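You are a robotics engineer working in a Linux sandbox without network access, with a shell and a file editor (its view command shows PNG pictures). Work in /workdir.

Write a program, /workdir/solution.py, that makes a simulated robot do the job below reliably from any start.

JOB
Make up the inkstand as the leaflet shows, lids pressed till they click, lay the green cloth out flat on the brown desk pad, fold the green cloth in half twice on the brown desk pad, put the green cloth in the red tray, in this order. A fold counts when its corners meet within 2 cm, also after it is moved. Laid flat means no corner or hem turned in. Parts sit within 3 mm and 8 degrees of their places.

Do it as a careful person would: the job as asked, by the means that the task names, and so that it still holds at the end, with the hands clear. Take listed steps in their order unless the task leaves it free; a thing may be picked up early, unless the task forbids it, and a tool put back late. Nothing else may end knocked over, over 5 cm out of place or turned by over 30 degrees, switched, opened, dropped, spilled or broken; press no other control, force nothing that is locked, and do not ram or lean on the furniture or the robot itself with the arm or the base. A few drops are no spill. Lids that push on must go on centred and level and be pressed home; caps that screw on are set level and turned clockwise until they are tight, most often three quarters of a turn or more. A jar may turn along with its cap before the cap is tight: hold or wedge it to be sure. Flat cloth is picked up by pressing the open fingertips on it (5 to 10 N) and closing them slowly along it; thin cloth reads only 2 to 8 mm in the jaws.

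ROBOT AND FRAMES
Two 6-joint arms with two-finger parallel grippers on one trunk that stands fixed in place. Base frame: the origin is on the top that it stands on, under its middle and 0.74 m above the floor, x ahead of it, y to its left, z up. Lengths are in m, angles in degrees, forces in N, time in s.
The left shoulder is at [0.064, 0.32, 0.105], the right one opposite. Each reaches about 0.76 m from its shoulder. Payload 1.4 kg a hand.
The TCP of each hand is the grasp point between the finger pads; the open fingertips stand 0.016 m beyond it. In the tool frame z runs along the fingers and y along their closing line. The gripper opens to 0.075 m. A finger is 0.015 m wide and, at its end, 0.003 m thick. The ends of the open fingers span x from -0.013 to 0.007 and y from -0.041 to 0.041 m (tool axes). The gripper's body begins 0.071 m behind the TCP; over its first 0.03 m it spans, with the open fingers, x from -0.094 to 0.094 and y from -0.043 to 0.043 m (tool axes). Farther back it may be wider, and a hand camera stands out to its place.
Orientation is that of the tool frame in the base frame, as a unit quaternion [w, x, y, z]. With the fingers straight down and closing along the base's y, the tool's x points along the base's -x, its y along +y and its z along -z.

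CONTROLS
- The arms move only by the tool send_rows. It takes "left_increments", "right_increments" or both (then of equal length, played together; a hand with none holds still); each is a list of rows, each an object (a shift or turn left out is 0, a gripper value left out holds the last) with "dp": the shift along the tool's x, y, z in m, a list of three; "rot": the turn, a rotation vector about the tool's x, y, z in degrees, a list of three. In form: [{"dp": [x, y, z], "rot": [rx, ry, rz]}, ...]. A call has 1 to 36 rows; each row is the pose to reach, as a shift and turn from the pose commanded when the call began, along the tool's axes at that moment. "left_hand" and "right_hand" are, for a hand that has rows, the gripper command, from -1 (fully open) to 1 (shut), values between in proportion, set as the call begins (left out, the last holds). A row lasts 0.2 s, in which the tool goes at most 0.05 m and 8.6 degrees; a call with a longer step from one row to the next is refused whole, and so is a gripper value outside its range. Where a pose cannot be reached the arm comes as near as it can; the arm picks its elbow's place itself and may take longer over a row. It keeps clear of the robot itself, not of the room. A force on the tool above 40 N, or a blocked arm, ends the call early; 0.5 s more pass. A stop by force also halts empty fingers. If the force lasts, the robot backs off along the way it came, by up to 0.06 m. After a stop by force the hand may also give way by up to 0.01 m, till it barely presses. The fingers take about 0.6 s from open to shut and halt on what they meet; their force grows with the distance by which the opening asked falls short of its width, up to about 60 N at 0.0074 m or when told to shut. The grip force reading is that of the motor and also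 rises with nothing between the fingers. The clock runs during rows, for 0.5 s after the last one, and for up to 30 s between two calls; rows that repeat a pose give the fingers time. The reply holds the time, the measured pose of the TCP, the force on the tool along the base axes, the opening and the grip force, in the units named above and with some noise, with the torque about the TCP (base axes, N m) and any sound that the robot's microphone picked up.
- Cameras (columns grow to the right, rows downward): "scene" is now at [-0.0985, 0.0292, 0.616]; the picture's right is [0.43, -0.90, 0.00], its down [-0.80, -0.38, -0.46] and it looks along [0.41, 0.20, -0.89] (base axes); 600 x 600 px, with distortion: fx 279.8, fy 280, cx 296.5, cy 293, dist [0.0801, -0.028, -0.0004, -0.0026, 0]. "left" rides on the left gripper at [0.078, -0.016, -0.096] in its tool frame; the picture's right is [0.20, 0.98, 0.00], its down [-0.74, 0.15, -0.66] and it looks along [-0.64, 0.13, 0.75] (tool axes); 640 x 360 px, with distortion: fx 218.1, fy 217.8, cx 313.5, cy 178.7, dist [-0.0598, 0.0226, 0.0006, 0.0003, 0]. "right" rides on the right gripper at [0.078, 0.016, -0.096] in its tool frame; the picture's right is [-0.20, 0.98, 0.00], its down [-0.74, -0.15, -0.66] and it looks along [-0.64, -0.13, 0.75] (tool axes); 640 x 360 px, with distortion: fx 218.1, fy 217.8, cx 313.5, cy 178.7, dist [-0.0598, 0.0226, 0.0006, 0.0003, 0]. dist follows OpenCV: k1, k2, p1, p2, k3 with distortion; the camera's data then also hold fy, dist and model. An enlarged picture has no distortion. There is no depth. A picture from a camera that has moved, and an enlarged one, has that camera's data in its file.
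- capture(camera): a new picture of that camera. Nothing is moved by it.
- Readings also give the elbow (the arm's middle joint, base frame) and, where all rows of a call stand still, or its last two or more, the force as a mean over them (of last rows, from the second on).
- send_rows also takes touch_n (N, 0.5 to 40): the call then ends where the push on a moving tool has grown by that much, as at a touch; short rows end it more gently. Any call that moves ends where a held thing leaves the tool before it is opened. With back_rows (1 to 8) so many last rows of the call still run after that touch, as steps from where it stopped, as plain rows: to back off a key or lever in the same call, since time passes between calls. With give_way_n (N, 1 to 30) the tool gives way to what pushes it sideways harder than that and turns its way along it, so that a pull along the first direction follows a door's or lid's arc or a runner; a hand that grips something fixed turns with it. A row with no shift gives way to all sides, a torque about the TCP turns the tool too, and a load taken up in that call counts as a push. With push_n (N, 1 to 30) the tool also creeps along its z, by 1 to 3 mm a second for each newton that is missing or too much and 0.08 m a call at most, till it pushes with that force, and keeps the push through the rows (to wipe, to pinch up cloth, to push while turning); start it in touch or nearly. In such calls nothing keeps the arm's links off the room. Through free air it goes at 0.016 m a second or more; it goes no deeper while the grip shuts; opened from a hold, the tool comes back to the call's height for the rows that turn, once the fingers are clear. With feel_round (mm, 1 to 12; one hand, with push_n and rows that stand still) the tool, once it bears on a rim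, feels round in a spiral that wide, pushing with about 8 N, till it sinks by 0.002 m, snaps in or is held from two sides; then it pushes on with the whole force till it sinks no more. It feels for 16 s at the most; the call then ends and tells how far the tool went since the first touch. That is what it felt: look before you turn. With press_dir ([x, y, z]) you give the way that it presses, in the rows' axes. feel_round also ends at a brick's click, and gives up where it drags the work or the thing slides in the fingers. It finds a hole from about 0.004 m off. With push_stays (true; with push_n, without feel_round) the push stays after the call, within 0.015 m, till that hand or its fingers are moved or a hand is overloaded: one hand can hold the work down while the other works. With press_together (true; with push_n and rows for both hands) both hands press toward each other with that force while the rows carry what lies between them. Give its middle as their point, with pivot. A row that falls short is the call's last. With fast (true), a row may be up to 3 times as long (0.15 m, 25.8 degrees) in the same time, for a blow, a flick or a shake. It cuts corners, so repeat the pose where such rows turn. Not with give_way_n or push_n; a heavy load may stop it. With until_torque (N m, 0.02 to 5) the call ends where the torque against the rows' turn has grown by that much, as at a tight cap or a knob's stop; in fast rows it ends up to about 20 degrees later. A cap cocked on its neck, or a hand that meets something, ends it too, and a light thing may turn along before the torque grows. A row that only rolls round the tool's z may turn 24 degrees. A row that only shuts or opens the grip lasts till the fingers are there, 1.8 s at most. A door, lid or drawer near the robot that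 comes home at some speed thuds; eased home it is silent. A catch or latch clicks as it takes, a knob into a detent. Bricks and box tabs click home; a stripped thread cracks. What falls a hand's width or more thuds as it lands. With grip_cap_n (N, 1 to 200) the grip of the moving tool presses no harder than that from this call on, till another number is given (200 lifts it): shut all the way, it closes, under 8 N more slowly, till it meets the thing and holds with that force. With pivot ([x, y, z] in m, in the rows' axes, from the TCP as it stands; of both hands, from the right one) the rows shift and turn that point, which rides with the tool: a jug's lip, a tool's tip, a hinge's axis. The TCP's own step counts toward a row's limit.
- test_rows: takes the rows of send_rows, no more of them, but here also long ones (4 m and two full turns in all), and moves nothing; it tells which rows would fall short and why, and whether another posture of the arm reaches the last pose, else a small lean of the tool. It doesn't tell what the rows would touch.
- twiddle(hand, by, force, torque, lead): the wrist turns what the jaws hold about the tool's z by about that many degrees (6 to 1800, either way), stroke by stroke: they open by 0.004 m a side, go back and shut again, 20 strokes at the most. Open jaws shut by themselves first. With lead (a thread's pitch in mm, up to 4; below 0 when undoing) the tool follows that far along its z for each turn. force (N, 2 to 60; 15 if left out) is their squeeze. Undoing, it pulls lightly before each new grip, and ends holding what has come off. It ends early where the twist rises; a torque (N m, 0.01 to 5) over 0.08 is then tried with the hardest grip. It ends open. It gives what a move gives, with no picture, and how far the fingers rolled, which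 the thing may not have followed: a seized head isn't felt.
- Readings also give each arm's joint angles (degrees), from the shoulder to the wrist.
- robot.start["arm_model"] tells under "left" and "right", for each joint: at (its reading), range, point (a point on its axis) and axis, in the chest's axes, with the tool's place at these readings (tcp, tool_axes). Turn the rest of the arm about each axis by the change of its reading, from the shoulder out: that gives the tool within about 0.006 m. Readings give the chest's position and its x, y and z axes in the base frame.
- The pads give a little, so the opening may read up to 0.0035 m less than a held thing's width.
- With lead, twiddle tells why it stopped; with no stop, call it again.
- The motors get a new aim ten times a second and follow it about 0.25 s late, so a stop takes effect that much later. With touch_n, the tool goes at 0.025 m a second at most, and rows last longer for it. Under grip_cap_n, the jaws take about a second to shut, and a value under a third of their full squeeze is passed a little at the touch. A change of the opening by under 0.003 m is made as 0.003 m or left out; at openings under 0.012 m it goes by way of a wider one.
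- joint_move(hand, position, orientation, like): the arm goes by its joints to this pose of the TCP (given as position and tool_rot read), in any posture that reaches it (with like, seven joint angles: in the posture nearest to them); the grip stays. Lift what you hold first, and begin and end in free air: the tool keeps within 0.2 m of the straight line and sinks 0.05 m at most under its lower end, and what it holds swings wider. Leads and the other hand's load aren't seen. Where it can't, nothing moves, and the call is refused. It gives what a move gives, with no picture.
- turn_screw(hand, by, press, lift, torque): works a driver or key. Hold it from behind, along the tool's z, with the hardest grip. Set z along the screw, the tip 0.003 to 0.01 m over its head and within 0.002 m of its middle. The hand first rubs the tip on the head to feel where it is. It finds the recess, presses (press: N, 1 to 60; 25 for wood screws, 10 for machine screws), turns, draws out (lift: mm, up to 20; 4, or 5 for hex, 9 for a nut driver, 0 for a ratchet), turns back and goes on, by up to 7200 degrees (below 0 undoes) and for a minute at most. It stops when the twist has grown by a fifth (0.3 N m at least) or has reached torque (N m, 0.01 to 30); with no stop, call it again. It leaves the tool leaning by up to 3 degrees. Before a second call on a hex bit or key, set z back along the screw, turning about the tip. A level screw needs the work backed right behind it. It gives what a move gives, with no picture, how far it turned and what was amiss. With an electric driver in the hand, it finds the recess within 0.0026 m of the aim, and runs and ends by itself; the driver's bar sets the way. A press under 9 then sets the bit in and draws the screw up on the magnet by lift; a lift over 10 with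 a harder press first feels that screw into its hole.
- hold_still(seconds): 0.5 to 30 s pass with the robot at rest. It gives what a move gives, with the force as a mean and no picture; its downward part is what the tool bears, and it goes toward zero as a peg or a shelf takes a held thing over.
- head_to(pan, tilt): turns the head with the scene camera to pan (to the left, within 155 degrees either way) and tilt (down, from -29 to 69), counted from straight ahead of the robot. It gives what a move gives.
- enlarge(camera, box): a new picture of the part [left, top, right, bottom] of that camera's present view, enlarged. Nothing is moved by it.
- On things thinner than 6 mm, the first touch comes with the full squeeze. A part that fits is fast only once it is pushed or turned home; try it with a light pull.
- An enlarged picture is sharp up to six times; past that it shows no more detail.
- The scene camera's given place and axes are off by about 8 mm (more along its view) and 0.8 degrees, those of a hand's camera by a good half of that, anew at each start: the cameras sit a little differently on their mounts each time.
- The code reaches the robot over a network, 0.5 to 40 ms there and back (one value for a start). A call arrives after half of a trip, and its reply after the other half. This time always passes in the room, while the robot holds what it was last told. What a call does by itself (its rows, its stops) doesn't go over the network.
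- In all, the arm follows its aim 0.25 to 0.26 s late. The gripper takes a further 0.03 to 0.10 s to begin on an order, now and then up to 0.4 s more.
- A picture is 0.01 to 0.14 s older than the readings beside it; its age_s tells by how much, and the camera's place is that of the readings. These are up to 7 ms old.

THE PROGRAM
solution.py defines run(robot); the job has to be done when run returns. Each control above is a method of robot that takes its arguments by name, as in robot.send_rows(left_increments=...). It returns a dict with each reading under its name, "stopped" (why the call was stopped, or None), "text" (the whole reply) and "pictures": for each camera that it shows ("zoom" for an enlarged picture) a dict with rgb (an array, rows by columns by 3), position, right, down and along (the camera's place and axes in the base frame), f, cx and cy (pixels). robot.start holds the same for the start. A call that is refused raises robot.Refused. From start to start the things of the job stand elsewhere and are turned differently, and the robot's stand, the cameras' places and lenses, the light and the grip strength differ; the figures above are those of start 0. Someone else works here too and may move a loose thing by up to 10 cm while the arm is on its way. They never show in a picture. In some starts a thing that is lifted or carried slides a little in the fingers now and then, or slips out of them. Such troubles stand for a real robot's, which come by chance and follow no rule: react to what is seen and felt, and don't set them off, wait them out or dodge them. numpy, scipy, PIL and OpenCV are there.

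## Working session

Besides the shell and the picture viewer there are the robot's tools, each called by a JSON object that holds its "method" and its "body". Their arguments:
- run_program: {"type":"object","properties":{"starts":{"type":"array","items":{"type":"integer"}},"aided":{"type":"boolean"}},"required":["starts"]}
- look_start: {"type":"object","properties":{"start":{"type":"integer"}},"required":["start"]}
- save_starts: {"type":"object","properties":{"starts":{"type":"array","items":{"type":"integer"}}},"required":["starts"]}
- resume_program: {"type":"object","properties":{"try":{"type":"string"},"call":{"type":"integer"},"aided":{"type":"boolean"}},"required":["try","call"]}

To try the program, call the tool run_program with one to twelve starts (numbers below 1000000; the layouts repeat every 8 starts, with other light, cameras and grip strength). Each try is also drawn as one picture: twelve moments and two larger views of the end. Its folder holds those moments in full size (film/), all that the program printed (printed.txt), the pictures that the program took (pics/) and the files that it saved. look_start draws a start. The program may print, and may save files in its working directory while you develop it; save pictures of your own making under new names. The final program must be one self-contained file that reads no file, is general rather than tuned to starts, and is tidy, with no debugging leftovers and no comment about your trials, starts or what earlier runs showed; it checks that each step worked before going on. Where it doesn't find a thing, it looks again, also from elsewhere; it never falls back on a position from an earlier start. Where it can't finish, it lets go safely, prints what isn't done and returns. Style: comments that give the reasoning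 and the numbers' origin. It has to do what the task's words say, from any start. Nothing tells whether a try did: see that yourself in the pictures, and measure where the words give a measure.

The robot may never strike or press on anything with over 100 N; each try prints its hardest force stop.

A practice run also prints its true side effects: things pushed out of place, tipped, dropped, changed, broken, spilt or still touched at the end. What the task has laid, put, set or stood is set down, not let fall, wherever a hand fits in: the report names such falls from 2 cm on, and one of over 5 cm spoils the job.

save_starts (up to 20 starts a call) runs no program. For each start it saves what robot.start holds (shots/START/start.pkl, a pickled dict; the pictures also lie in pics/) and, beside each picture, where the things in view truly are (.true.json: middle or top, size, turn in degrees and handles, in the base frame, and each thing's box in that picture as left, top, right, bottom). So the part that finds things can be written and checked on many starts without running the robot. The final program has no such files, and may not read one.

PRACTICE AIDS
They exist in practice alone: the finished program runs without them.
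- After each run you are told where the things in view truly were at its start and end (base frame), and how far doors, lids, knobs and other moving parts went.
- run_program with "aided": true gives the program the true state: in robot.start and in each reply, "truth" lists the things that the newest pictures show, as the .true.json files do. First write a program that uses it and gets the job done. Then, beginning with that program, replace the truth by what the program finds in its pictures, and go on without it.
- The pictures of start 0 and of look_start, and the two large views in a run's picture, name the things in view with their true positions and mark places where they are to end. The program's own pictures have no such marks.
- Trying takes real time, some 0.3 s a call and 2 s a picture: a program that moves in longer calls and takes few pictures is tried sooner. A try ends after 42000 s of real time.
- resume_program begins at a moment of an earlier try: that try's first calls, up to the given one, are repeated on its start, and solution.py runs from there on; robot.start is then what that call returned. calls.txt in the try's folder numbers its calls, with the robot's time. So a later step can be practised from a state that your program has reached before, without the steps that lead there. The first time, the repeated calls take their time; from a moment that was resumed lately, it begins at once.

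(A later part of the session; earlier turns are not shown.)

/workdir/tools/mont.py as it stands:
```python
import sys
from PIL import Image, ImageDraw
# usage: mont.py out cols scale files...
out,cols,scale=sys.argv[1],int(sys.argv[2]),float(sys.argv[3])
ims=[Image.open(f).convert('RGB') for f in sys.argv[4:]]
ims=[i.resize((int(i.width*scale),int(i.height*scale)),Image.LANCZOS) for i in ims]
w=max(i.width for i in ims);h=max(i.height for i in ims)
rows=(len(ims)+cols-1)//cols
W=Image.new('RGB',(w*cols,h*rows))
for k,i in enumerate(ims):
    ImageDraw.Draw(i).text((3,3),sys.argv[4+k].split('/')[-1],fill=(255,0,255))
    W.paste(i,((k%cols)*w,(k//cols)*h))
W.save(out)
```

```bash
cd /workdir && cat src/f_ink.py src/g_ink.py
```

```text
# ------------------------------------------------------- inkstand: shapes

# All sizes were measured in calibrated pictures. The base's x runs along it, its rail is at +y.
BASE_TOP, BASE_SIZE = 0.024, (0.236, 0.080)
BASE_OUTLINE = np.concatenate(
    [segment([-0.118, -0.04, BASE_TOP], [0.118, -0.04, BASE_TOP], 60), arc(0, 0, BASE_TOP, 0.0128, 24, 0, -360),
     segment([0.118, -0.04, BASE_TOP], [0.118, 0.02, BASE_TOP], 16),
     segment([-0.118, 0.02, BASE_TOP], [-0.118, -0.04, BASE_TOP], 16)]
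    + [polygon(rectangle(x, 0, BASE_TOP, 0.0396, 0.0396)[::-1], 10) for x in (-0.048, 0.048)]
    + [arc(x, 0, BASE_TOP, 0.0108, 24, 0, -360) for x in (-0.098, 0.098)])
BASE_BALLS = np.concatenate([chain([-0.10, y, 0.02, 0.025], [0.10, y, 0.02, 0.025], 8) for y in (-0.02, 0.02)])
PALE_WOOD = np.array([0.8, 0.7, -0.5])  # brighter and yellower than both the holes and the desk
HOLE_FLOOR, TRAY_FLOOR = 0.012, 0.005
WORK = Plan((0.0, 0.28), (0.44, 0.80), 0.002)  # the desk beside the left arm
# What sets a part off from its ground, as weights for the logarithms of red, green and blue.
TINTS = {'red': [1.0, -0.6, -0.4], 'blue': [-1.0, 0.1, 0.9], 'gold': [0.5, 0.5, -1.0],
         'copper': [1.0, -0.5, -0.5], 'steel': [0.0] * 3, 'glossy': [0.0] * 3}


def colours(view):
    """How surely each pixel has each colour; the ramps lie between the hues measured on the things."""
    hue, bright = hues(view, 0.8), np.log(blur(view.rgb.max(-1), 0.8) + 3)
    grey = (length(hue) < 0.4) & (bright > np.median(bright))
    a, b = np.moveaxis(hue - (commonest(hue[grey], 0.04) if grey.any() else 0), -1, 0)
    bright -= np.percentile(bright, 70)

    def ramp(value, start, end):
        return np.clip((value - start) / (end - start), 0, 1).astype(np.float32)

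    lit = ramp(bright, -1.7, -1.3)
    return {'red': ramp(a + b, 0.15, 0.35) * ramp(a, 0.15, 0.3) * lit, 'blue': ramp(b - a, 0.2, 0.35) * lit,
            'gold': ramp(-b - a, 0.25, 0.45) * lit, 'copper': ramp(a, 0.35, 0.48) * ramp(a + b, 0.45, 0.25) * lit,
            'dark': ramp(bright, -0.5, -1.0), 'steel': ramp(np.hypot(a, b), 0.35, 0.2) * ramp(bright, -0.6, -0.2)}


class Part:
    """A part of the inkstand: its shape (in mm), where it is and where it belongs.

    slot is its place along the base; host is the part that it goes on or in, if not the base.
    """

    def __init__(self, kind, colour, slot, host=None):
        self.kind, self.slot, self.host = kind, slot, host
        self.name = '%s %s' % (colour, kind)
        self.where, self.seated = None, False
        self.entry, self.home = BASE_TOP, HOLE_FLOOR  # heights of its foot on entering and when home
        self.edges = []  # inner edges that show besides its outline
        # Each sign is a colour, whether it must or must not show, and the points where.
        if kind == 'inkwell':
            self.width, self.height, self.grasp = 0.038, 0.043, 0.017
            self.body = np.r_[rectangle(0, 0, 0, 0.0374, 0.0374), rectangle(0, 0, 0.0338, 0.0374, 0.0374)]
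            self.edges = [('glossy', lathe((9.75, 34), (9.75, 41.3))), ('glossy', lathe((6.9, 43.1)))]
            self.signs = [(colour, 1, lathe((16, 4), (16, 30))), (colour, 0, lathe((5, 41))), (colour, 0, lathe((42, 17)))]
        elif kind == 'lid':
            self.width, self.height, self.grasp = 0.028, 0.019, 0.003
            self.body = lathe((13.9, 0), (13.9, 14.3), (11, 16.6), (6, 18.3), (1, 19))
            self.signs = [(colour, 1, lathe((11, 3), (11, 13), (4, 10))), (colour, 0, lathe((24, 9)))]
            self.entry, self.home = HOLE_FLOOR + 0.043, HOLE_FLOOR + 0.034
        elif kind == 'socket':
            self.width, self.height, self.grasp = 0.020, 0.034, 0.017
            self.body = lathe((9.4, 0), (10, 3), (10, 34))
            self.edges = [('glossy', lathe((10, 34))), ('glossy', lathe((6, 34)))]
            self.signs = [(colour, 1, lathe((8.2, 34))), ('dark', 1, lathe((4, 34)))]
        elif kind == 'shaker':
            self.width, self.height, self.grasp = 0.024, 0.045, 0.021
            self.body = lathe((11.4, 0), (11.9, 2), (11.9, 40), (8.4, 44.8))
            self.signs = [(colour, 1, lathe((9, 4), (9, 22), (8, 40))), (colour, 0, lathe((22, 22)))]
        else:
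            self.width, self.height, self.grasp = 0.012, 0.122, 0.062
            self.body = lathe((5.2, 26), (6, 45), (6, 95), (3.6, 119), (1.5, 121.6))
            self.signs = [(colour, 1, lathe((3, 45), (3, 70), (3, 95), (1, 115))), (colour, 0, lathe((16, 55), (14, 100)))]
            self.entry, self.home = HOLE_FLOOR + 0.034, HOLE_FLOOR + 0.006
        self.edges = [(colour, self.body)] + self.edges

    def balls(self, where=(0, 0, 0)):
        radius = min(self.width / 2, 0.009)
        spots = rectangle(0, 0, 0, *[self.width - 2 * radius] * 2) * (1.1 if self.kind == 'inkwell' else 0.75)
        levels = np.linspace(radius, self.height - radius, 2 + int(self.height / 0.02))
        return np.c_[placed(np.concatenate([at(spots, z) for z in levels]), where), np.full(4 * len(levels), radius)]

    def likeness(self, view, shades, spots):
        """From 0 to 1, how much the picture looks as if the part stood on each of these spots."""
        score = 1.0
        for colour, wanted, points in self.signs:
            uv = view.project(spots[..., None, :] + points[::6])
            share = sample(shades[colour], uv) * view.inside(uv)
            score = score * (share.mean(-1) ** 2 if wanted else 1 - share.mean(-1))
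        return score

    def fit(self, view, hidden, where, sd, frame=(np.zeros(3), np.eye(3))):
        """Lay the part's edges on a picture, starting from a place that is given in some frame."""
        def pixels(points, x):
            return view.project(placed(points, x) @ frame[1].T + frame[0])

        outline = np.concatenate([contour(body, pixels(body, where), 48) for _, body in self.edges])
        tints = np.repeat([TINTS[colour] for colour, _ in self.edges], 48, 0)
        return EdgeFit(view, lambda x: pixels(outline, x), where, np.diag(np.square(sd)), tints, hidden, 0.3)

    def sightings(self, view, hidden):
        """Fits of parts like this one that stand in a picture; where it is expected, less proof will do."""
        shades = {colour: shade * (1 - hidden) for colour, shade in colours(view).items()}
        score, found = blur(self.likeness(view, shades, at(WORK.xy, TRAY_FLOOR)), 0.7), []
        square, lean = self.kind == 'inkwell', 2.5 if self.kind == 'pen' else 0.01  # pens have play in their holes
        sd = np.array([0.002, 0.002, 10 if square else 0.01, 0.0002, lean, lean])
        for _ in range(3):
            spot, sure = WORK.xy[np.unravel_index(score.argmax(), score.shape)], score.max()
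            if sure < 0.08:
                break
            score[length(WORK.xy - spot) < 0.025] = 0
            fit = max((self.fit(view, hidden, [*spot, yaw, TRAY_FLOOR, 0, 0], sd)
                       for yaw in ((0, 30, 60) if square else (0,))), key=lambda fit: fit.count)
            fit = self.fit(view, hidden, fit.x, sd * 0.5)
            expected = self.where is not None and length(self.where[:2] - fit.x[:2]) < 0.01
            if fit.share + sure < 1.0: LOG('   sight', self.name, fit.x[:3], 'sure %.2f share %.2f' % (sure, fit.share), expected, ERR(self, fit.x))
            if fit.share + sure > (0.6 if expected else 0.9) and fit.found.mean() > (0.35 if expected else 0.5):
                found.append(fit)
        return found


# ----------------------------------------------------- inkstand: assembly

# Places (x, y, yaw) from which the hand looks over the desk, as high as it gets with its fingers down.
LOOKOUTS = [(0.33, 0.54, 0), (0.25, 0.55, 0), (0.10, 0.55, 0), (0.30, 0.56, 90), (0.28, 0.44, 90),
            (0.15, 0.68, 10), (0.12, 0.50, 90), (0.33, 0.42, -30), (0.25, 0.65, 45)]
LOOKOUT_HEIGHT = 0.17


def leaflet_parts():
    """The parts in the leaflet's order. With the rail behind, it has blue on the left and red on the right."""
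    wells = [Part('inkwell', 'red', 0.048), Part('inkwell', 'blue', -0.048)]
    sockets = [Part('socket', 'steel', 0.098), Part('socket', 'steel', -0.098)]
    lids = [Part('lid', 'gold', well.slot, well) for well in wells]
    pens = [Part('pen', colour, socket.slot, socket) for colour, socket in zip(('red', 'blue'), sockets)]
    return wells + lids + sockets + [Part('shaker', 'copper', 0.0)] + pens


class Inkstand:
    """Makes up the inkstand with the left arm, the only one that reaches it."""

    def __init__(self, rig):
        self.rig, self.arm, self.parts = rig, rig.left, leaflet_parts()
        self.base = self.carried = None

    def note(self, part, where):
        part.where = where
        self.rig.obstacles.pop(part, None)
        if where is not None:
            self.rig.obstacles[part] = part.balls(where)

    def note_base(self, where):
        self.base = where
        for part in self.parts:
            if part.seated:
                self.note(part, self.seat(part, part.home))

    def seat(self, part, z):
        return np.r_[placed([part.slot, 0, 0], self.base)[:2], self.base[2], z, 0, 0]

    def bulk(self):
        """Points around the carried part, in the tool's axes."""
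        part = self.carried
        return np.r_[at(part.body, 0), part.body, [[0, 0, part.height]]] @ self.held[1].T + self.held[0]

    def behind_hand(self, view):
        hidden = self.arm.fingers_in(view)
        if self.carried:
            hidden = np.maximum(hidden, grown(silhouette(self.arm.from_tool(view), self.bulk()), 4))
        return hidden

    def behind_seated(self, view, base):
        hidden = self.behind_hand(view)
        for part in self.parts:
            if part.seated and base is not None:
                cover = placed(placed(part.body, (part.slot, 0, 0, part.home)), base)
                hidden = np.maximum(hidden, grown(silhouette(view, np.r_[cover, at(cover, BASE_TOP)]), 4))
        return hidden

    def fit_base(self, view, where, sd):
        hidden = self.behind_seated(view, where)
        return EdgeFit(view, lambda x: view.project(placed(BASE_OUTLINE, x)), np.r_[where[:3], 0, 0, 0],
                       np.diag(np.square([sd, sd, sd * 400, 0.0007, 0.25, 0.25])), PALE_WOOD, hidden, 0.25)

    def sight_base(self, view):
        where, score = locate(view, BASE_OUTLINE, BASE_TOP, PALE_WOOD, 0.25, WORK, np.arange(0, 360, 2.0))
        fit = max((self.fit_base(view, where + [0, 0, flip], 0.002) for flip in (0, 180)), key=lambda fit: fit.count)
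        DEBUG_FIT('base %.2f' % score, fit)
        if fit.count > 80 and fit.share > 0.75:
            self.note_base(fit.x)

    def sight_parts(self, view, name):
        """Note where the loose parts of this name stand; returns those that the picture shows."""
        loose, seen = [part for part in self.parts if part.name == name and not part.seated], []
        for fit in loose[0].sightings(view, self.behind_seated(view, self.base)):
            on_base = self.base is not None and (
                np.abs((fit.x[:2] - self.base[:2]) @ rot('z', self.base[2])[:2, :2]) < np.divide(BASE_SIZE, 2) + 0.008).all()
            if loose and not on_base:
                part = min(loose, key=lambda part: 0.015 if part.where is None else length(part.where[:2] - fit.x[:2]))
                self.note(part, fit.x)
                loose.remove(part)
                seen.append(part)
        return seen

    def survey(self, wanted=()):
        """Look around until the base and the wanted parts are found."""
        for lookout in LOOKOUTS + [None]:
            missing = sorted({part.name for part in wanted if part.where is None})
            if not missing and self.base is not None:
                return
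            if lookout is None:
                raise Trouble('the %s is not to be found' % (missing + ['base'])[0])
            self.arm.go(*self.arm.raised((at(lookout, 0.0), down(lookout[2])), LOOKOUT_HEIGHT),
                        opening=None if self.carried else FULL_OPENING)
            view = self.arm.look()
            if self.base is None:
                self.sight_base(view)
            for name in missing:
                self.sight_parts(view, name)
            if len(wanted) == 1: SAVE('survey', view.rgb); LOG('survey', lookout, TRUE(wanted[0]))

    def gripping(self, part, where, yaw, pitch, rise=0.0):
        """The hand's pose on a part, with the lower corners of its fingers at the part's grasp height."""
        R = down(yaw, pitch)
        low = min((R @ [x, 0, TIP])[2] for x in (HEEL, TOE))
        spot = placed([0, 0, part.grasp], where)
        return at(spot - R @ [-0.001, 0, 0.008], spot[2] - low + rise), R

    def plan(self, part):
        """The hand's pitch and its yaws at the tray and at the base that leave the most room at both."""
        arm, seat, opening = self.arm, self.seat(part, part.home), part.width + 0.016
        hidden = {key: self.rig.obstacles.pop(key) for key in (part, part.host) if key in self.rig.obstacles}

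        def comfort(where, yaw, pitch):
            ease = min(arm.ease(self.gripping(part, where, yaw, pitch, rise), None, opening) for rise in (0, 0.025, 0.05))
            return min(ease, 1.5) - (wrap(yaw - arm.outward(where)) / 200) ** 2 - (pitch / 35) ** 2

        options = []
        for pitch in range(-15, 36, 5):
            if part.kind == 'inkwell':
                twist = wrap(seat[2] - part.where[2], 90)
                pairs = [(yaw, yaw + twist) for yaw in part.where[2] + np.arange(0, 360, 90)]
            else:
                pairs = [[max(arm.outward(where) + np.arange(-100, 101, 10), key=lambda yaw: comfort(where, yaw, pitch))
                          for where in (part.where, seat)]]
            options += [(min(comfort(part.where, a, pitch), comfort(seat, b, pitch)), pitch, a, b) for a, b in pairs]
        self.rig.obstacles.update(hidden)
        LOG('plan', part.name, np.round(max(options), 2))
        if max(options)[0] < -0.5:
            raise Trouble('the hand cannot get at the %s' % part.name)
        return max(options)[1:]

    def grasp(self, part, where, yaw):
        """Come down on a part, grip it and lift it."""
        arm = self.arm
        arm.move(*self.gripping(part, where, yaw, self.pitch), 0.015)
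        arm.grip(0.0, 6, grip_cap_n=58)
        self.note(part, None)
        LOG('picked', part.name, arm.width, ERR(part, where))
        if not -0.0045 < arm.width - part.width < 0.002:  # the pads give by up to 3.5 mm
            raise Trouble('the fingers have missed the %s' % part.name)
        # The part's frame in the tool's axes, turned so that its x runs along the fingers' faces.
        (p, R), (foot, axes) = arm.pose, pose_of(where)
        lean = np.degrees(axes[:2, 2] @ toward(yaw))  # across the fingers they have set it upright
        self.carried, self.held = part, (R.T @ (foot - p) * [1, 0, 1], R.T @ rot('z', yaw) @ rot('y', lean))
        arm.load = carried(part.balls(), self.held)
        self.rise()

    def rise(self):
        self.rig.travel({self.arm: [self.arm.raised(self.arm.goal, rise) for rise in (0.04, 0.072)]}, 0.015)

    def release(self, part):
        arm = self.arm
        self.carried, arm.load = None, arm.load[:0]
        for _ in range(3):
            with contextlib.suppress(Trouble):  # a stop by force halts the fingers as well
                arm.follow([(arm.goal[0] + UP * 0.002, arm.goal[1])] * 4, part.width + 0.012, rest=0)
                break
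        self.rise()

    def pick(self, part):
        """Fetch a loose part. It may have been moved meanwhile, so it is sighted again from just above."""
        arm = self.arm
        for _ in range(4):
            self.survey([part])
            before, (self.pitch, yaw, self.yaw) = part.where, self.plan(part)
            arm.go(*arm.raised(self.gripping(part, before, yaw, self.pitch), 0.072), opening=part.width + 0.016)
            view = arm.look()
            if part not in self.sight_parts(view, part.name):
                SAVE('unseen', view.rgb); LOG('unseen', TRUE(part))
                self.note(part, None)
            elif length(part.where[:2] - before[:2]) < 0.008:
                self.origin, self.first_yaw = part.where, yaw + wrap(part.where[2] - before[2], 90)
                return self.grasp(part, self.origin, self.first_yaw)
        raise Trouble('the %s is not where it was seen' % part.name)

    def bearing(self, part, foot):
        """The hand's pose that holds the part upright with its foot at this point."""
        yaw = self.base[2] + 90 * round((self.yaw - self.base[2]) / 90) if part.kind == 'inkwell' else self.yaw
        R = rot('z', yaw) @ self.held[1].T
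        return foot - R @ self.held[0], R

    def foot(self):
        p, R = self.arm.pose
        return p + R @ self.held[0]

    def measure_held(self, part, view):
        """See how the part sits in the fingers. If it is not as it was gripped, it has slid along them."""
        local, hidden = self.arm.from_tool(view), self.arm.fingers_in(view, 0.001)
        fit, slid = (part.fit(local, hidden, np.zeros(6), sd, self.held) for sd in
                     ([0.0015, 0.0005, 0.5, 0.0015, 0.2, 0.3], [0.003, 0.0005, 0.5, 0.006, 0.2, 3.0]))
        LOG('held', (fit.x * [1000, 1000, 1, 1000, 1, 1]).round(1), '%.2f %.2f' % (fit.share, slid.share), fit.count, slid.count, ERR(part, np.r_[self.foot()[:2], 0, self.foot()[2]]))
        if slid.count > 1.3 * fit.count and slid.share > 0.6:
            fit = slid
            DEBUG_FIT('slid', fit); LOG('SLID', (fit.x * [1000, 1000, 1, 1000, 1, 1]).round(1))
        if fit.share > 0.5:
            shift, twist = pose_of(fit.x)
            self.held = (self.held[0] + self.held[1] @ shift, self.held[1] @ twist)
        else: DEBUG_FIT('badheld', fit)

    def come_over(self, part):
        """Carry the part to above its seat, making sure that the base is still there."""
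        arm = self.arm
        for _ in range(3):
            self.survey()
            arm.go(*arm.raised(self.bearing(part, at(self.seat(part, 0), 0)), 0.08))
            fit = self.fit_base(arm.look(), self.base, 0.002)
            if fit.count >= 20 and fit.share > 0.7:
                return self.note_base(fit.x)
            DEBUG_FIT('nobase', fit)
            self.base = None
        raise Trouble('the base is not where it was seen')

    def take_aim(self, part):
        """Measure the held part and its seat in one picture, so that the arm's errors drop out."""
        arm, (p, R), seat = self.arm, self.arm.pose, self.seat(part, part.entry)
        view = arm.look(np.r_[self.bulk(), (placed(rectangle(0, 0, 0, 0.05, 0.05), seat) - p) @ R], 4)
        self.measure_held(part, view)
        if part.host:
            fit = part.host.fit(view, self.behind_hand(view), self.seat(part, HOLE_FLOOR),
                                [0.001, 0.001, 0.7, 0.0005, 0.2, 0.2])
            entry = placed([0, 0, part.entry - HOLE_FLOOR], fit.x)
        else:
            fit = self.fit_base(view, self.base, 0.001)
            entry = placed([part.slot, 0, part.entry], fit.x)
        if fit.share < 0.6: DEBUG_FIT('badseat', fit)
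        return (entry if fit.share > 0.6 else pose_of(seat)[0]), view.p

    def steer(self, part, points):
        """Lead the part's foot through points, making up for what the joints' friction holds back."""
        extra = np.zeros(3)
        for point in points:
            self.arm.move(*self.bearing(part, point + extra), 0.004, free=False)
            extra[:2] += 0.8 * (point - self.foot())[:2]

    def insert(self, part):
        """Put the carried part into its seat; it counts as in when it has sunk by half of the way."""
        arm, early = self.arm, 0.0
        for _ in range(3):
            arm.move(*self.bearing(part, at(self.seat(part, 0), part.entry + 0.02)), 0.015)
            entry, eye = self.take_aim(part)
            # One picture leaves open how far off things are. Meeting the rim too early or late tells it.
            aim = entry + early * (eye - entry) / (eye - entry)[2]
            self.steer(part, [aim + rise * UP for rise in (0.010, 0.005, 0.002)])
            press(arm, 8, 7)
            rim, enough = self.foot()[2], aim[2] - (part.entry - part.home) / 2
            LOG('  push', ((self.foot() - aim) * 1000).round(1))
            if rim > enough:
                arm.look(); LOG('  RIM', TRUE(part, True), 'yaw %.0f' % self.yaw)
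                try:
                    push(arm, [arm.goal] * 7, 8, feel_round=4)
                except Trouble:  # it also stops on finding the hole
                    if arm.width < part.width / 2:
                        raise
                press(arm, 8, 7)
                LOG('  feel', ((self.foot() - aim) * 1000).round(1))
                enough = rim - (part.entry - part.home) / 2
            if self.foot()[2] < enough:
                return
            early = np.clip(rim - entry[2], -0.003, 0.008)
        raise Trouble('the %s does not go in' % part.name)

    def bear_down(self):
        """Press ever harder until a click is heard, and ease off again."""
        for force in (16, 23, 30, 30, 4):
            if force < 10 or not self.rig.clicked:
                with contextlib.suppress(Trouble):  # with the joints' friction, 30 N may read as the limit of 40
                    push(self.arm, [self.arm.goal] * 5, force)
                LOG('  bear', force, self.rig.clicked, self.arm.force)

    def click(self, part):
        """Press a lid home: first as it is held, and should the fingers slide, with their tips on its top."""
        arm, top = self.arm, self.foot() + part.height * UP
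        self.bear_down()
        self.release(part)
        if not self.rig.clicked:
            R = arm.lean(top, self.yaw)[1]
            arm.move(top + 0.01 * UP - R @ [(TOE + HEEL) / 2, 0, TIP], R, 0.012, opening=0.0)
            press(arm, 8)
            self.bear_down(); LOG('  top', self.rig.clicked, ((arm.tips - top) * 1000).round(1))
            self.rise()

    def place(self, part):
        """Seat the carried part. A lid that has not clicked, or a part that stands askew, is taken up again."""
        arm = self.arm
        for _ in range(3):
            self.come_over(part)
            self.rig.clicked = False
            self.insert(part)
            where = np.r_[self.foot()[:2], self.base[2], part.home, 0, 0]
            if part.kind == 'lid':
                self.click(part)
                part.seated = self.rig.clicked
            else:
                self.release(part)
                view = arm.look()
                fit = part.fit(view, arm.fingers_in(view), where, [0.0012, 0.0012, 1, 0.003, 1.5, 1.5])
                part.seated = fit.share > 0.38  # of its outline; over 0.5 when it sits right, under 0.3 when it leans
                if fit.share < 0.5: DEBUG_FIT('after', fit)
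                LOG('placed', part.name, 'share %.2f z %.4f' % (fit.share, fit.x[3]), fit.x[4:].round(), TRUE(part, True))
            if part.seated:
                return self.note_base(self.base)
            self.grasp(part, where, self.yaw)
        raise Trouble('the %s does not sit right' % part.name)

    def back_off(self, part):
        """After a mishap, stand a part that is still held where it came from, and take the hand up."""
        arm = self.arm
        if self.carried and arm.width > part.width / 2:
            if self.foot()[2] < 0.07:
                self.rise()
            R = rot('z', self.first_yaw) @ self.held[1].T
            pose = (pose_of(self.origin)[0] + 0.004 * UP - R @ self.held[0], R)
            arm.go(*arm.raised(pose, 0.07))
            arm.move(*pose, 0.012)
            press(arm, 5)
        if arm.tips[2] < 0.09:
            self.release(part)
        self.carried, arm.load = None, arm.load[:0]

    def study_base(self):
        """Refine the arm's model where it matters most, from views (along, z, yaw, pitch) of the base's holes."""
        arm, model = self.arm, self.rig.model
        model.add('base', self.base[:3], [0.005, 0.005, 1.5])
        views = [(0.0, 0.09, -60, 0), (0.02, 0.08, 0, 0), (-0.01, 0.10, 50, 0), (0.08, 0.09, 0, 12)]
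        poses = [(placed([along, 0, z], self.base), down(arm.outward(self.base) + yaw, pitch)) for along, z, yaw, pitch in views]
        learn_from(arm, poses, 'base', BASE_OUTLINE, PALE_WOOD, 0.25)
        self.base = np.r_[model['base'], 0, 0, 0]

    def make_up(self):
        self.survey(self.parts)
        del self.rig.obstacles['parts tray']  # each part is now known by itself
        self.study_base()
        for part in self.parts:
            for _ in range(6):
                try:
                    self.pick(part)
                    self.place(part)
                    break
                except MISHAPS as trouble:
                    SAVE('trouble', self.arm.look().rgb); MARK(self.rig, 'ink%d' % _calls[0], ink=([(p.where, p.seated) for p in self.parts], self.base))
                    LOG('TROUBLE', trouble, WHERE(trouble), self.arm.width, self.arm.tips, TRUE(part))
                    with contextlib.suppress(Trouble):
                        self.back_off(part)
                    if 'not to be found' in str(trouble): break
            else:
                raise Trouble('the %s is not in its place' % part.name)
        self.rig.obstacles['parts tray'] = beside_pad(self.rig, 0.04)
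        self.rig.obstacles['base'] = carried(BASE_BALLS, pose_of(self.base))
        step_aside(self.rig)
```

```bash
cd /workdir && cat src/exp_f2.txt; cat tools/rounds.py tools/folds.py tools/ed.py; ls runs | tail -15; ls runs/078_start25 | head -100
```

```text
def main(robot):
    import glob
    rig, _ = RESUME(robot, sorted(glob.glob('/workdir/runs/078_start%d/mark_turned*.pkl' % START()))[-1])
    LOG('MARK flat'); inspect(rig); LOG('oblong'); LOG('MARK turned')
    turn_round(rig, fold_again(rig), [0.044, 0.044], 90, [rig.brink - 0.13, lane(rig) - 0.04]); MARK(rig, 'square')
    stow(rig)
"""rounds.py cols scale run_start[:from:to] ...: the picture at the beginning of each spreading round, with what was done"""
import sys, re, glob
from PIL import Image, ImageDraw
cols, sc, ims = int(sys.argv[1]), float(sys.argv[2]), []
for a in sys.argv[3:]:
    run, lo, hi = (a.split(':') + ['0', '999'])[:3]; L = open('/workdir/runs/%s/log.txt' % run).read().split('\n'); out = []
    idx = [i for i, l in enumerate(L) if 'MARK spread' in l]
    for n, (i, j) in enumerate(zip(idx, idx[1:] + [len(L)])):
        k = int(re.search(r'CLOTH (\d+) p', L[i - 1])[1]); t = '\n'.join(L[i:j])
        what = 'FLAT' if 'MARK flat' in t else 'pull' if 'option' in t else 'hang' if ' ends ' in t else 'slide'
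        q = re.search(r'CLOTH (\d+) q', t); f = glob.glob('/workdir/runs/%s/d%03d_*' % (run, int(q[1]) if q and what == 'pull' else k))[0]
        im = Image.open(f).crop((50, 0, 510, 430)); im = im.resize((int(im.width * sc), int(im.height * sc)), Image.LANCZOS)
        ImageDraw.Draw(im).text((2, im.height - 12), '%s #%d c%s %s%s' % (run.split('start')[1], n, L[i][1:].split()[0], what, ' !' if 'TROUBLE' in t else ''), fill=(255, 255, 255)); out.append(im)
    ims += out[int(lo):int(hi)]
w, h = ims[0].size; W = Image.new('RGB', (w * cols, h * -(-len(ims) // cols)))
for k, i in enumerate(ims): W.paste(i, (k % cols * w, k // cols * h))
W.save('/workdir/pics/m.png'); print(W.size)
"""folds.py run: true corner offsets through the folds. A = corners held in fold 1 (top), B = free ones; r/l = right/left in fold 1"""
import sys, re, glob, numpy as np
for d in sorted(glob.glob('/workdir/runs/%s*' % sys.argv[1])):
    for seg in open(d + '/log.txt').read().split('MARK flat')[1:]:
        seg = seg.split('MARK spread')[0]; order = None; out = []; last = None
        for l in seg.split('\n'):
            m = re.search(r'CLOTH (.*?) (\[\[.*\]\])', l)
            if m:
                c = np.array(eval(m[2])) * 1000
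                if order is None:
                    far = np.argsort(-c[:, 0]); a, b = sorted(far[:2], key=lambda i: c[i, 1]), sorted(far[2:], key=lambda i: c[i, 1]); order = [a[0], b[0], a[1], b[1]]
                last = c[order]
            f = lambda v: '(%3d,%3d)' % tuple(np.round(v[:2]))
            if 'oblong' in l and not out: out.append('f1 r%s l%s' % (f(last[0] - last[1]), f(last[2] - last[3])))
            elif 'MARK turned' in l: out.append('tn near%s far%s' % (f(last[0] - last[1]), f(last[2] - last[3])))
            elif 'dragged' in l: out.append('dr %s %s' % (f(last[0] - last[1]), f(last[2] - last[3])))
            elif 'SPREAD' in l or 'MARK square' in l: out.append(('f2' if 'fold2' in l else 'sq' if 'square' in l else 'end') + ' %d:' % max(np.linalg.norm(p - q) for p in last for q in last) + ''.join(f(last[k] - last[1]) for k in (0, 2, 3)))
        if out: print(d[-2:], ' | '.join(out))
def sub(f,a,b,new):
    f='/workdir/src/'+f; s=open(f).read(); i=s.index(a); j=s.index(b,i+1) if b else len(s); open(f,'w').write(s[:i]+new+s[j:])
def rep(f,a,b):
    f='/workdir/src/'+f; s=open(f).read(); assert s.count(a)==1,(s.count(a),a); open(f,'w').write(s.replace(a,b))
077_start32
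077_start33
077_start34
077_start35
078_start24
078_start25
078_start26
078_start27
078_start28
078_start29
078_start30
078_start31
078_start32
078_start33
079_start27
calls.txt
d001_pad.jpg
d002_learn.jpg
d003_learn.jpg
d004_learn.jpg
d005_learn.jpg
d006_learn.jpg
d007_learn.jpg
d008_learn.jpg
d009_learn.jpg
d010_learn.jpg
d011_learn.jpg
d012_learn.jpg
d013_learn.jpg
d014_base.jpg
d015_base.jpg
d016_base.jpg
d017_learn.jpg
d018_learn.jpg
d019_learn.jpg
d020_learn.jpg
d021_nobase.jpg
d022_base.jpg
d023_base.jpg
d024_p.jpg
d025_p.jpg
d026_q.jpg
d027_taut.jpg
d028_p.jpg
d029_q.jpg
d030_taut.jpg
d031_p.jpg
d032_p.jpg
d033_p.jpg
d034_scoop.jpg
d035_hang.jpg
d036_p.jpg
d037_p.jpg
d038_second.jpg
d039_flat.jpg
d040_q.jpg
d041_taut.jpg
d042_p.jpg
d043_p.jpg
d044_p.jpg
d045_p.jpg
d046_scoop.jpg
d047_hang.jpg
d048_p.jpg
d049_p.jpg
d050_second.jpg
d051_flat.jpg
d052_p.jpg
d053_p.jpg
d054_scoop.jpg
d055_hang.jpg
d056_p.jpg
d057_p.jpg
d058_second.jpg
d059_flat.jpg
d060_p.jpg
d061_p.jpg
d062_scoop.jpg
d063_hang.jpg
d064_p.jpg
d065_p.jpg
d066_second.jpg
d067_flat.jpg
d068_p.jpg
d069_p.jpg
d070_scoop.jpg
d071_hang.jpg
d072_p.jpg
d073_p.jpg
d074_second.jpg
d075_flat.jpg
d076_p.jpg
d077_p.jpg
d078_scoop.jpg
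d079_hang.jpg
d080_p.jpg
d081_p.jpg
d082_second.jpg
d083_flat.jpg
d084_p.jpg
d085_p.jpg
d086_scoop.jpg
d087_hang.jpg
d088_p.jpg
d089_p.jpg
d090_second.jpg
d091_flat.jpg
d092_p.jpg
d093_p.jpg
d094_scoop.jpg
d095_hang.jpg
d096_p.jpg
d097_p.jpg
d098_second.jpg
d099_flat.jpg
```

```bash
cd /workdir && python3 tools/rounds.py 6 0.62 078_start25:0:12 078_start33:0:12 078_start26:0:12
```

```text
(1710, 1596)
```

View /workdir/pics/m.png

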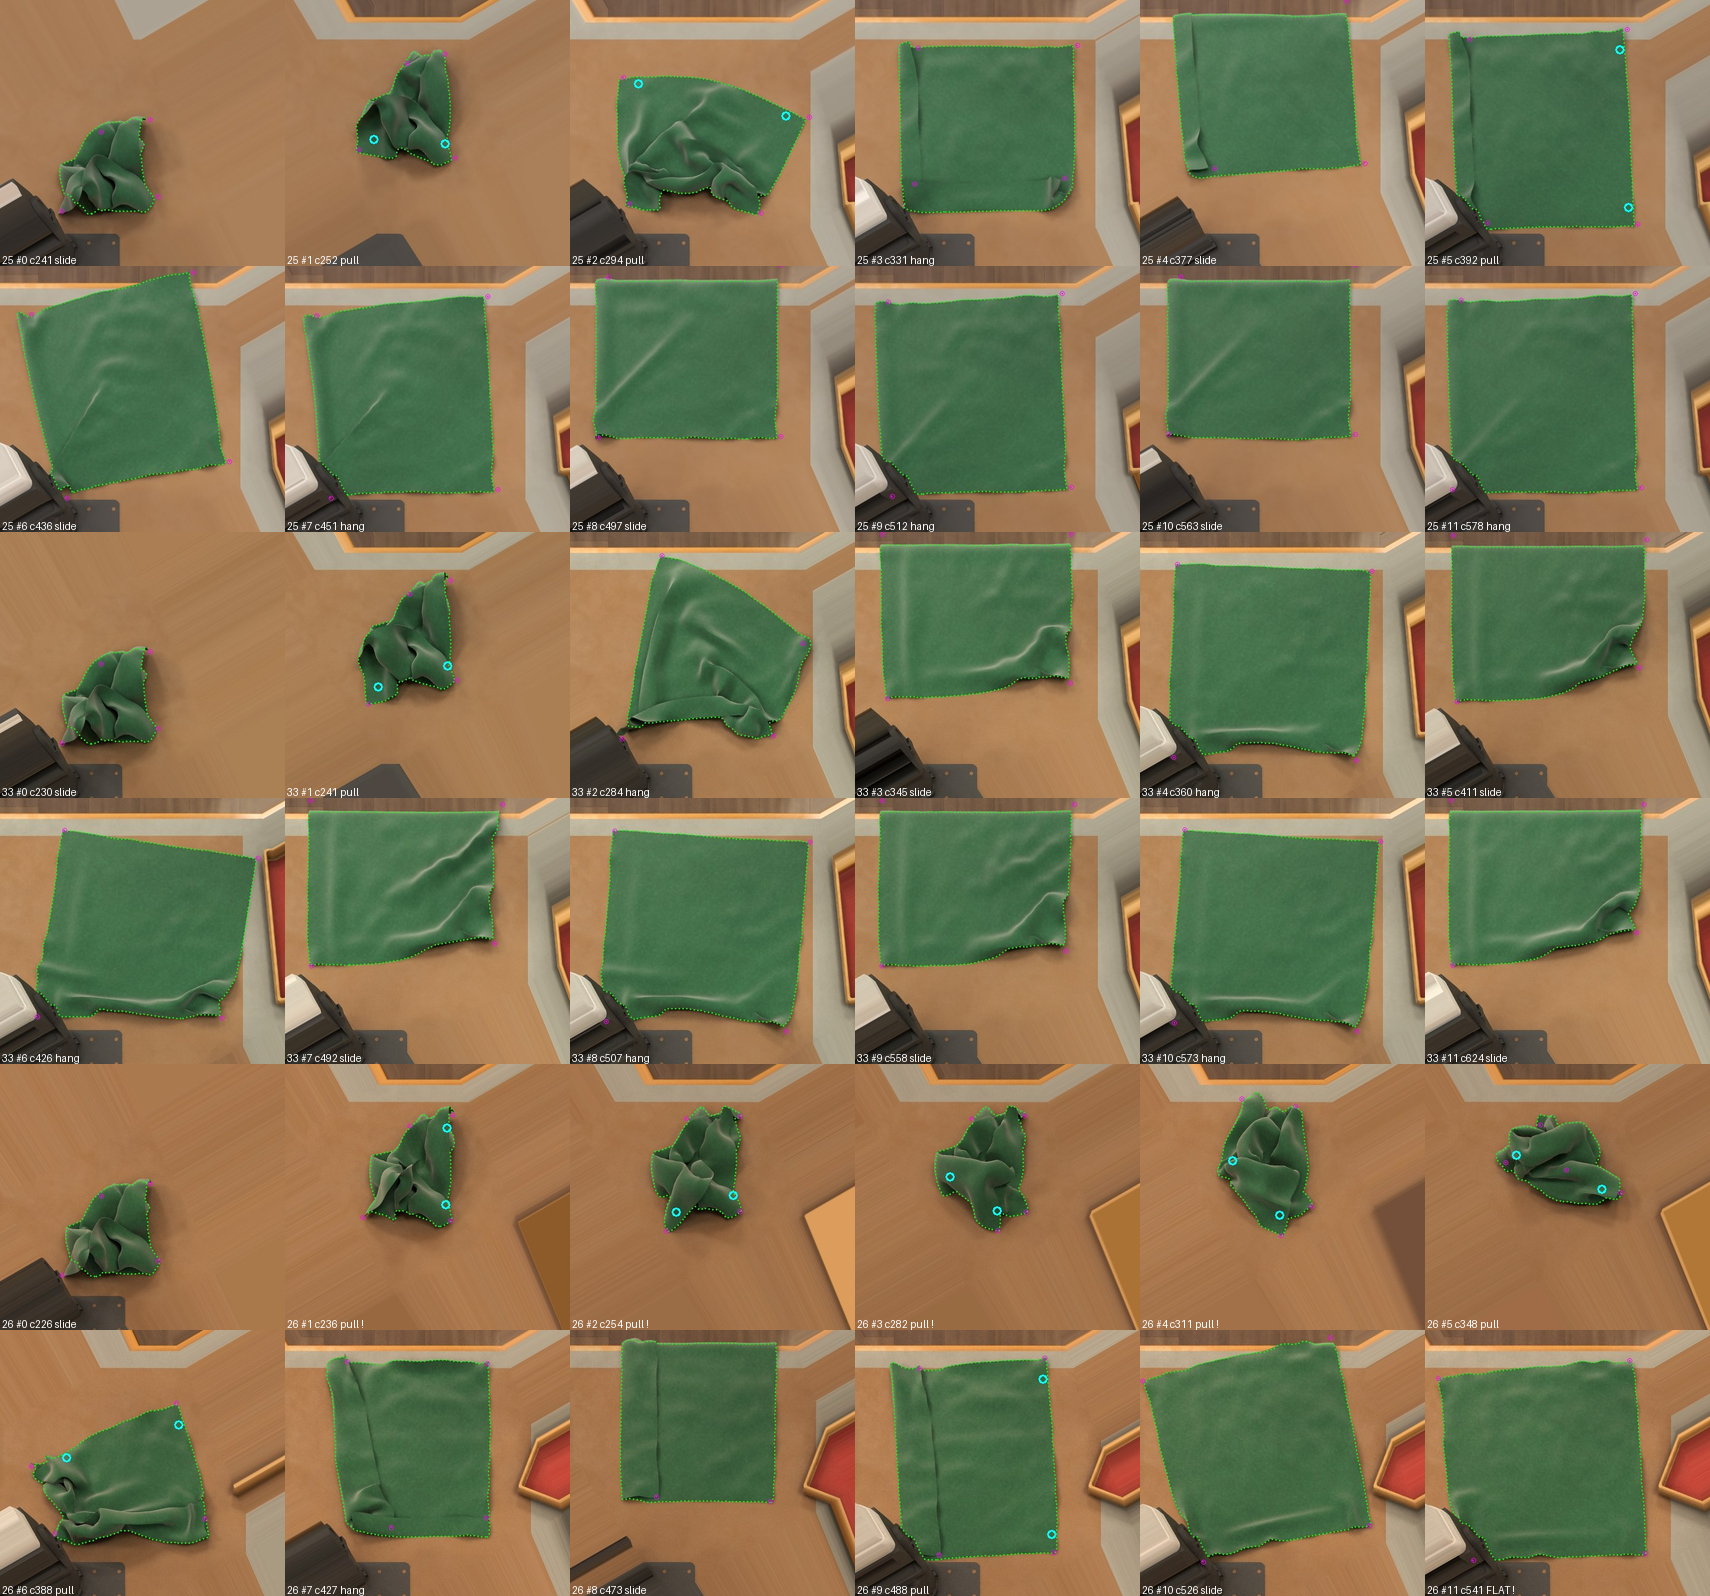

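```bash
cd /workdir && python3 tools/rounds.py 6 0.62 078_start26:12:24 && cp pics/m.png pics/m2.png; ls runs/078_start33/*hang.jpg | head -3; ls runs/078_start33/*second.jpg | head -3; ls runs/078_start26/*hang.jpg | head -8; ls runs/078_start33/pics | wc -l; sed -n 355,365p runs/078_start33/calls.txt
```

```text
(1710, 532)
runs/078_start33/d030_hang.jpg
runs/078_start33/d038_hang.jpg
runs/078_start33/d047_hang.jpg
runs/078_start33/d033_second.jpg
runs/078_start33/d041_second.jpg
runs/078_start33/d050_second.jpg
runs/078_start26/d041_hang.jpg
runs/078_start26/d060_hang.jpg
runs/078_start26/d068_hang.jpg
runs/078_start26/d076_hang.jpg
runs/078_start26/d084_hang.jpg
runs/078_start26/d092_hang.jpg
runs/078_start26/d100_hang.jpg
runs/078_start26/d108_hang.jpg
2526
355 590.4 s send_rows
356 592.2 s send_rows
357 596.0 s send_rows
358 598.5 s send_rows
359 598.5 s capture
360 598.8 s enlarge
361 603.8 s send_rows
362 603.8 s capture
363 608.6 s send_rows
364 608.6 s capture
365 608.8 s enlarge
```

View /workdir/pics/m2.png

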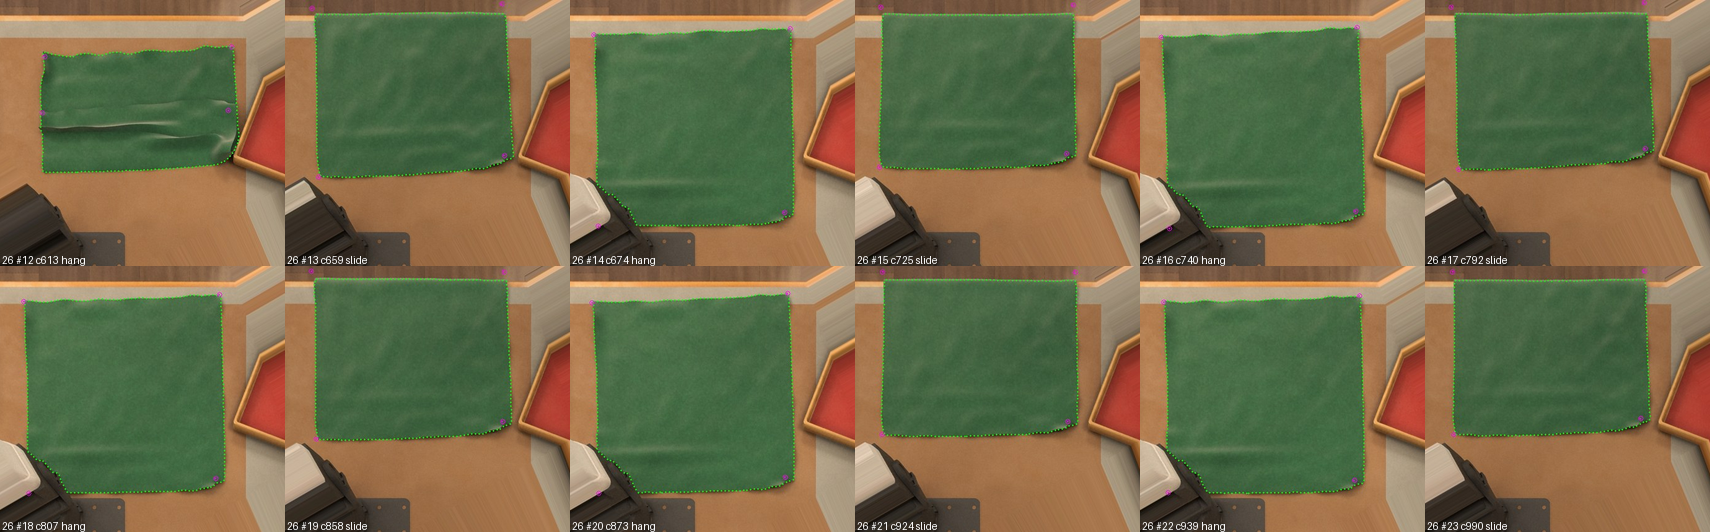

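```bash
cd /workdir && ls runs/078_start33/pics | grep -v json | sed -n 150,175p | tr '\n' ' '; python3 tools/mont.py pics/m.png 3 0.9 runs/078_start33/d038_hang.jpg runs/078_start26/d068_hang.jpg runs/078_start25/d055_hang.jpg runs/078_start33/d041_second.jpg runs/078_start33/d025*.jpg runs/078_start25/d058_second.jpg
```

```text
1392_zoom.png 1396_zoom.png 1397_zoom.png 1399_zoom.png 1400_zoom.png 1406_zoom.png 1407_zoom.png 1412_zoom.png 1420_scene.png 1421_zoom.png 142_left.png 1435_scene.png 1436_zoom.png 1438_right.png 1440_scene.png 1441_zoom.png 1442_scene.png 1443_zoom.png 1457_scene.png 1458_zoom.png 1462_zoom.png 1463_zoom.png 1465_zoom.png 1466_zoom.png 1472_zoom.png 1473_zoom.png 
```

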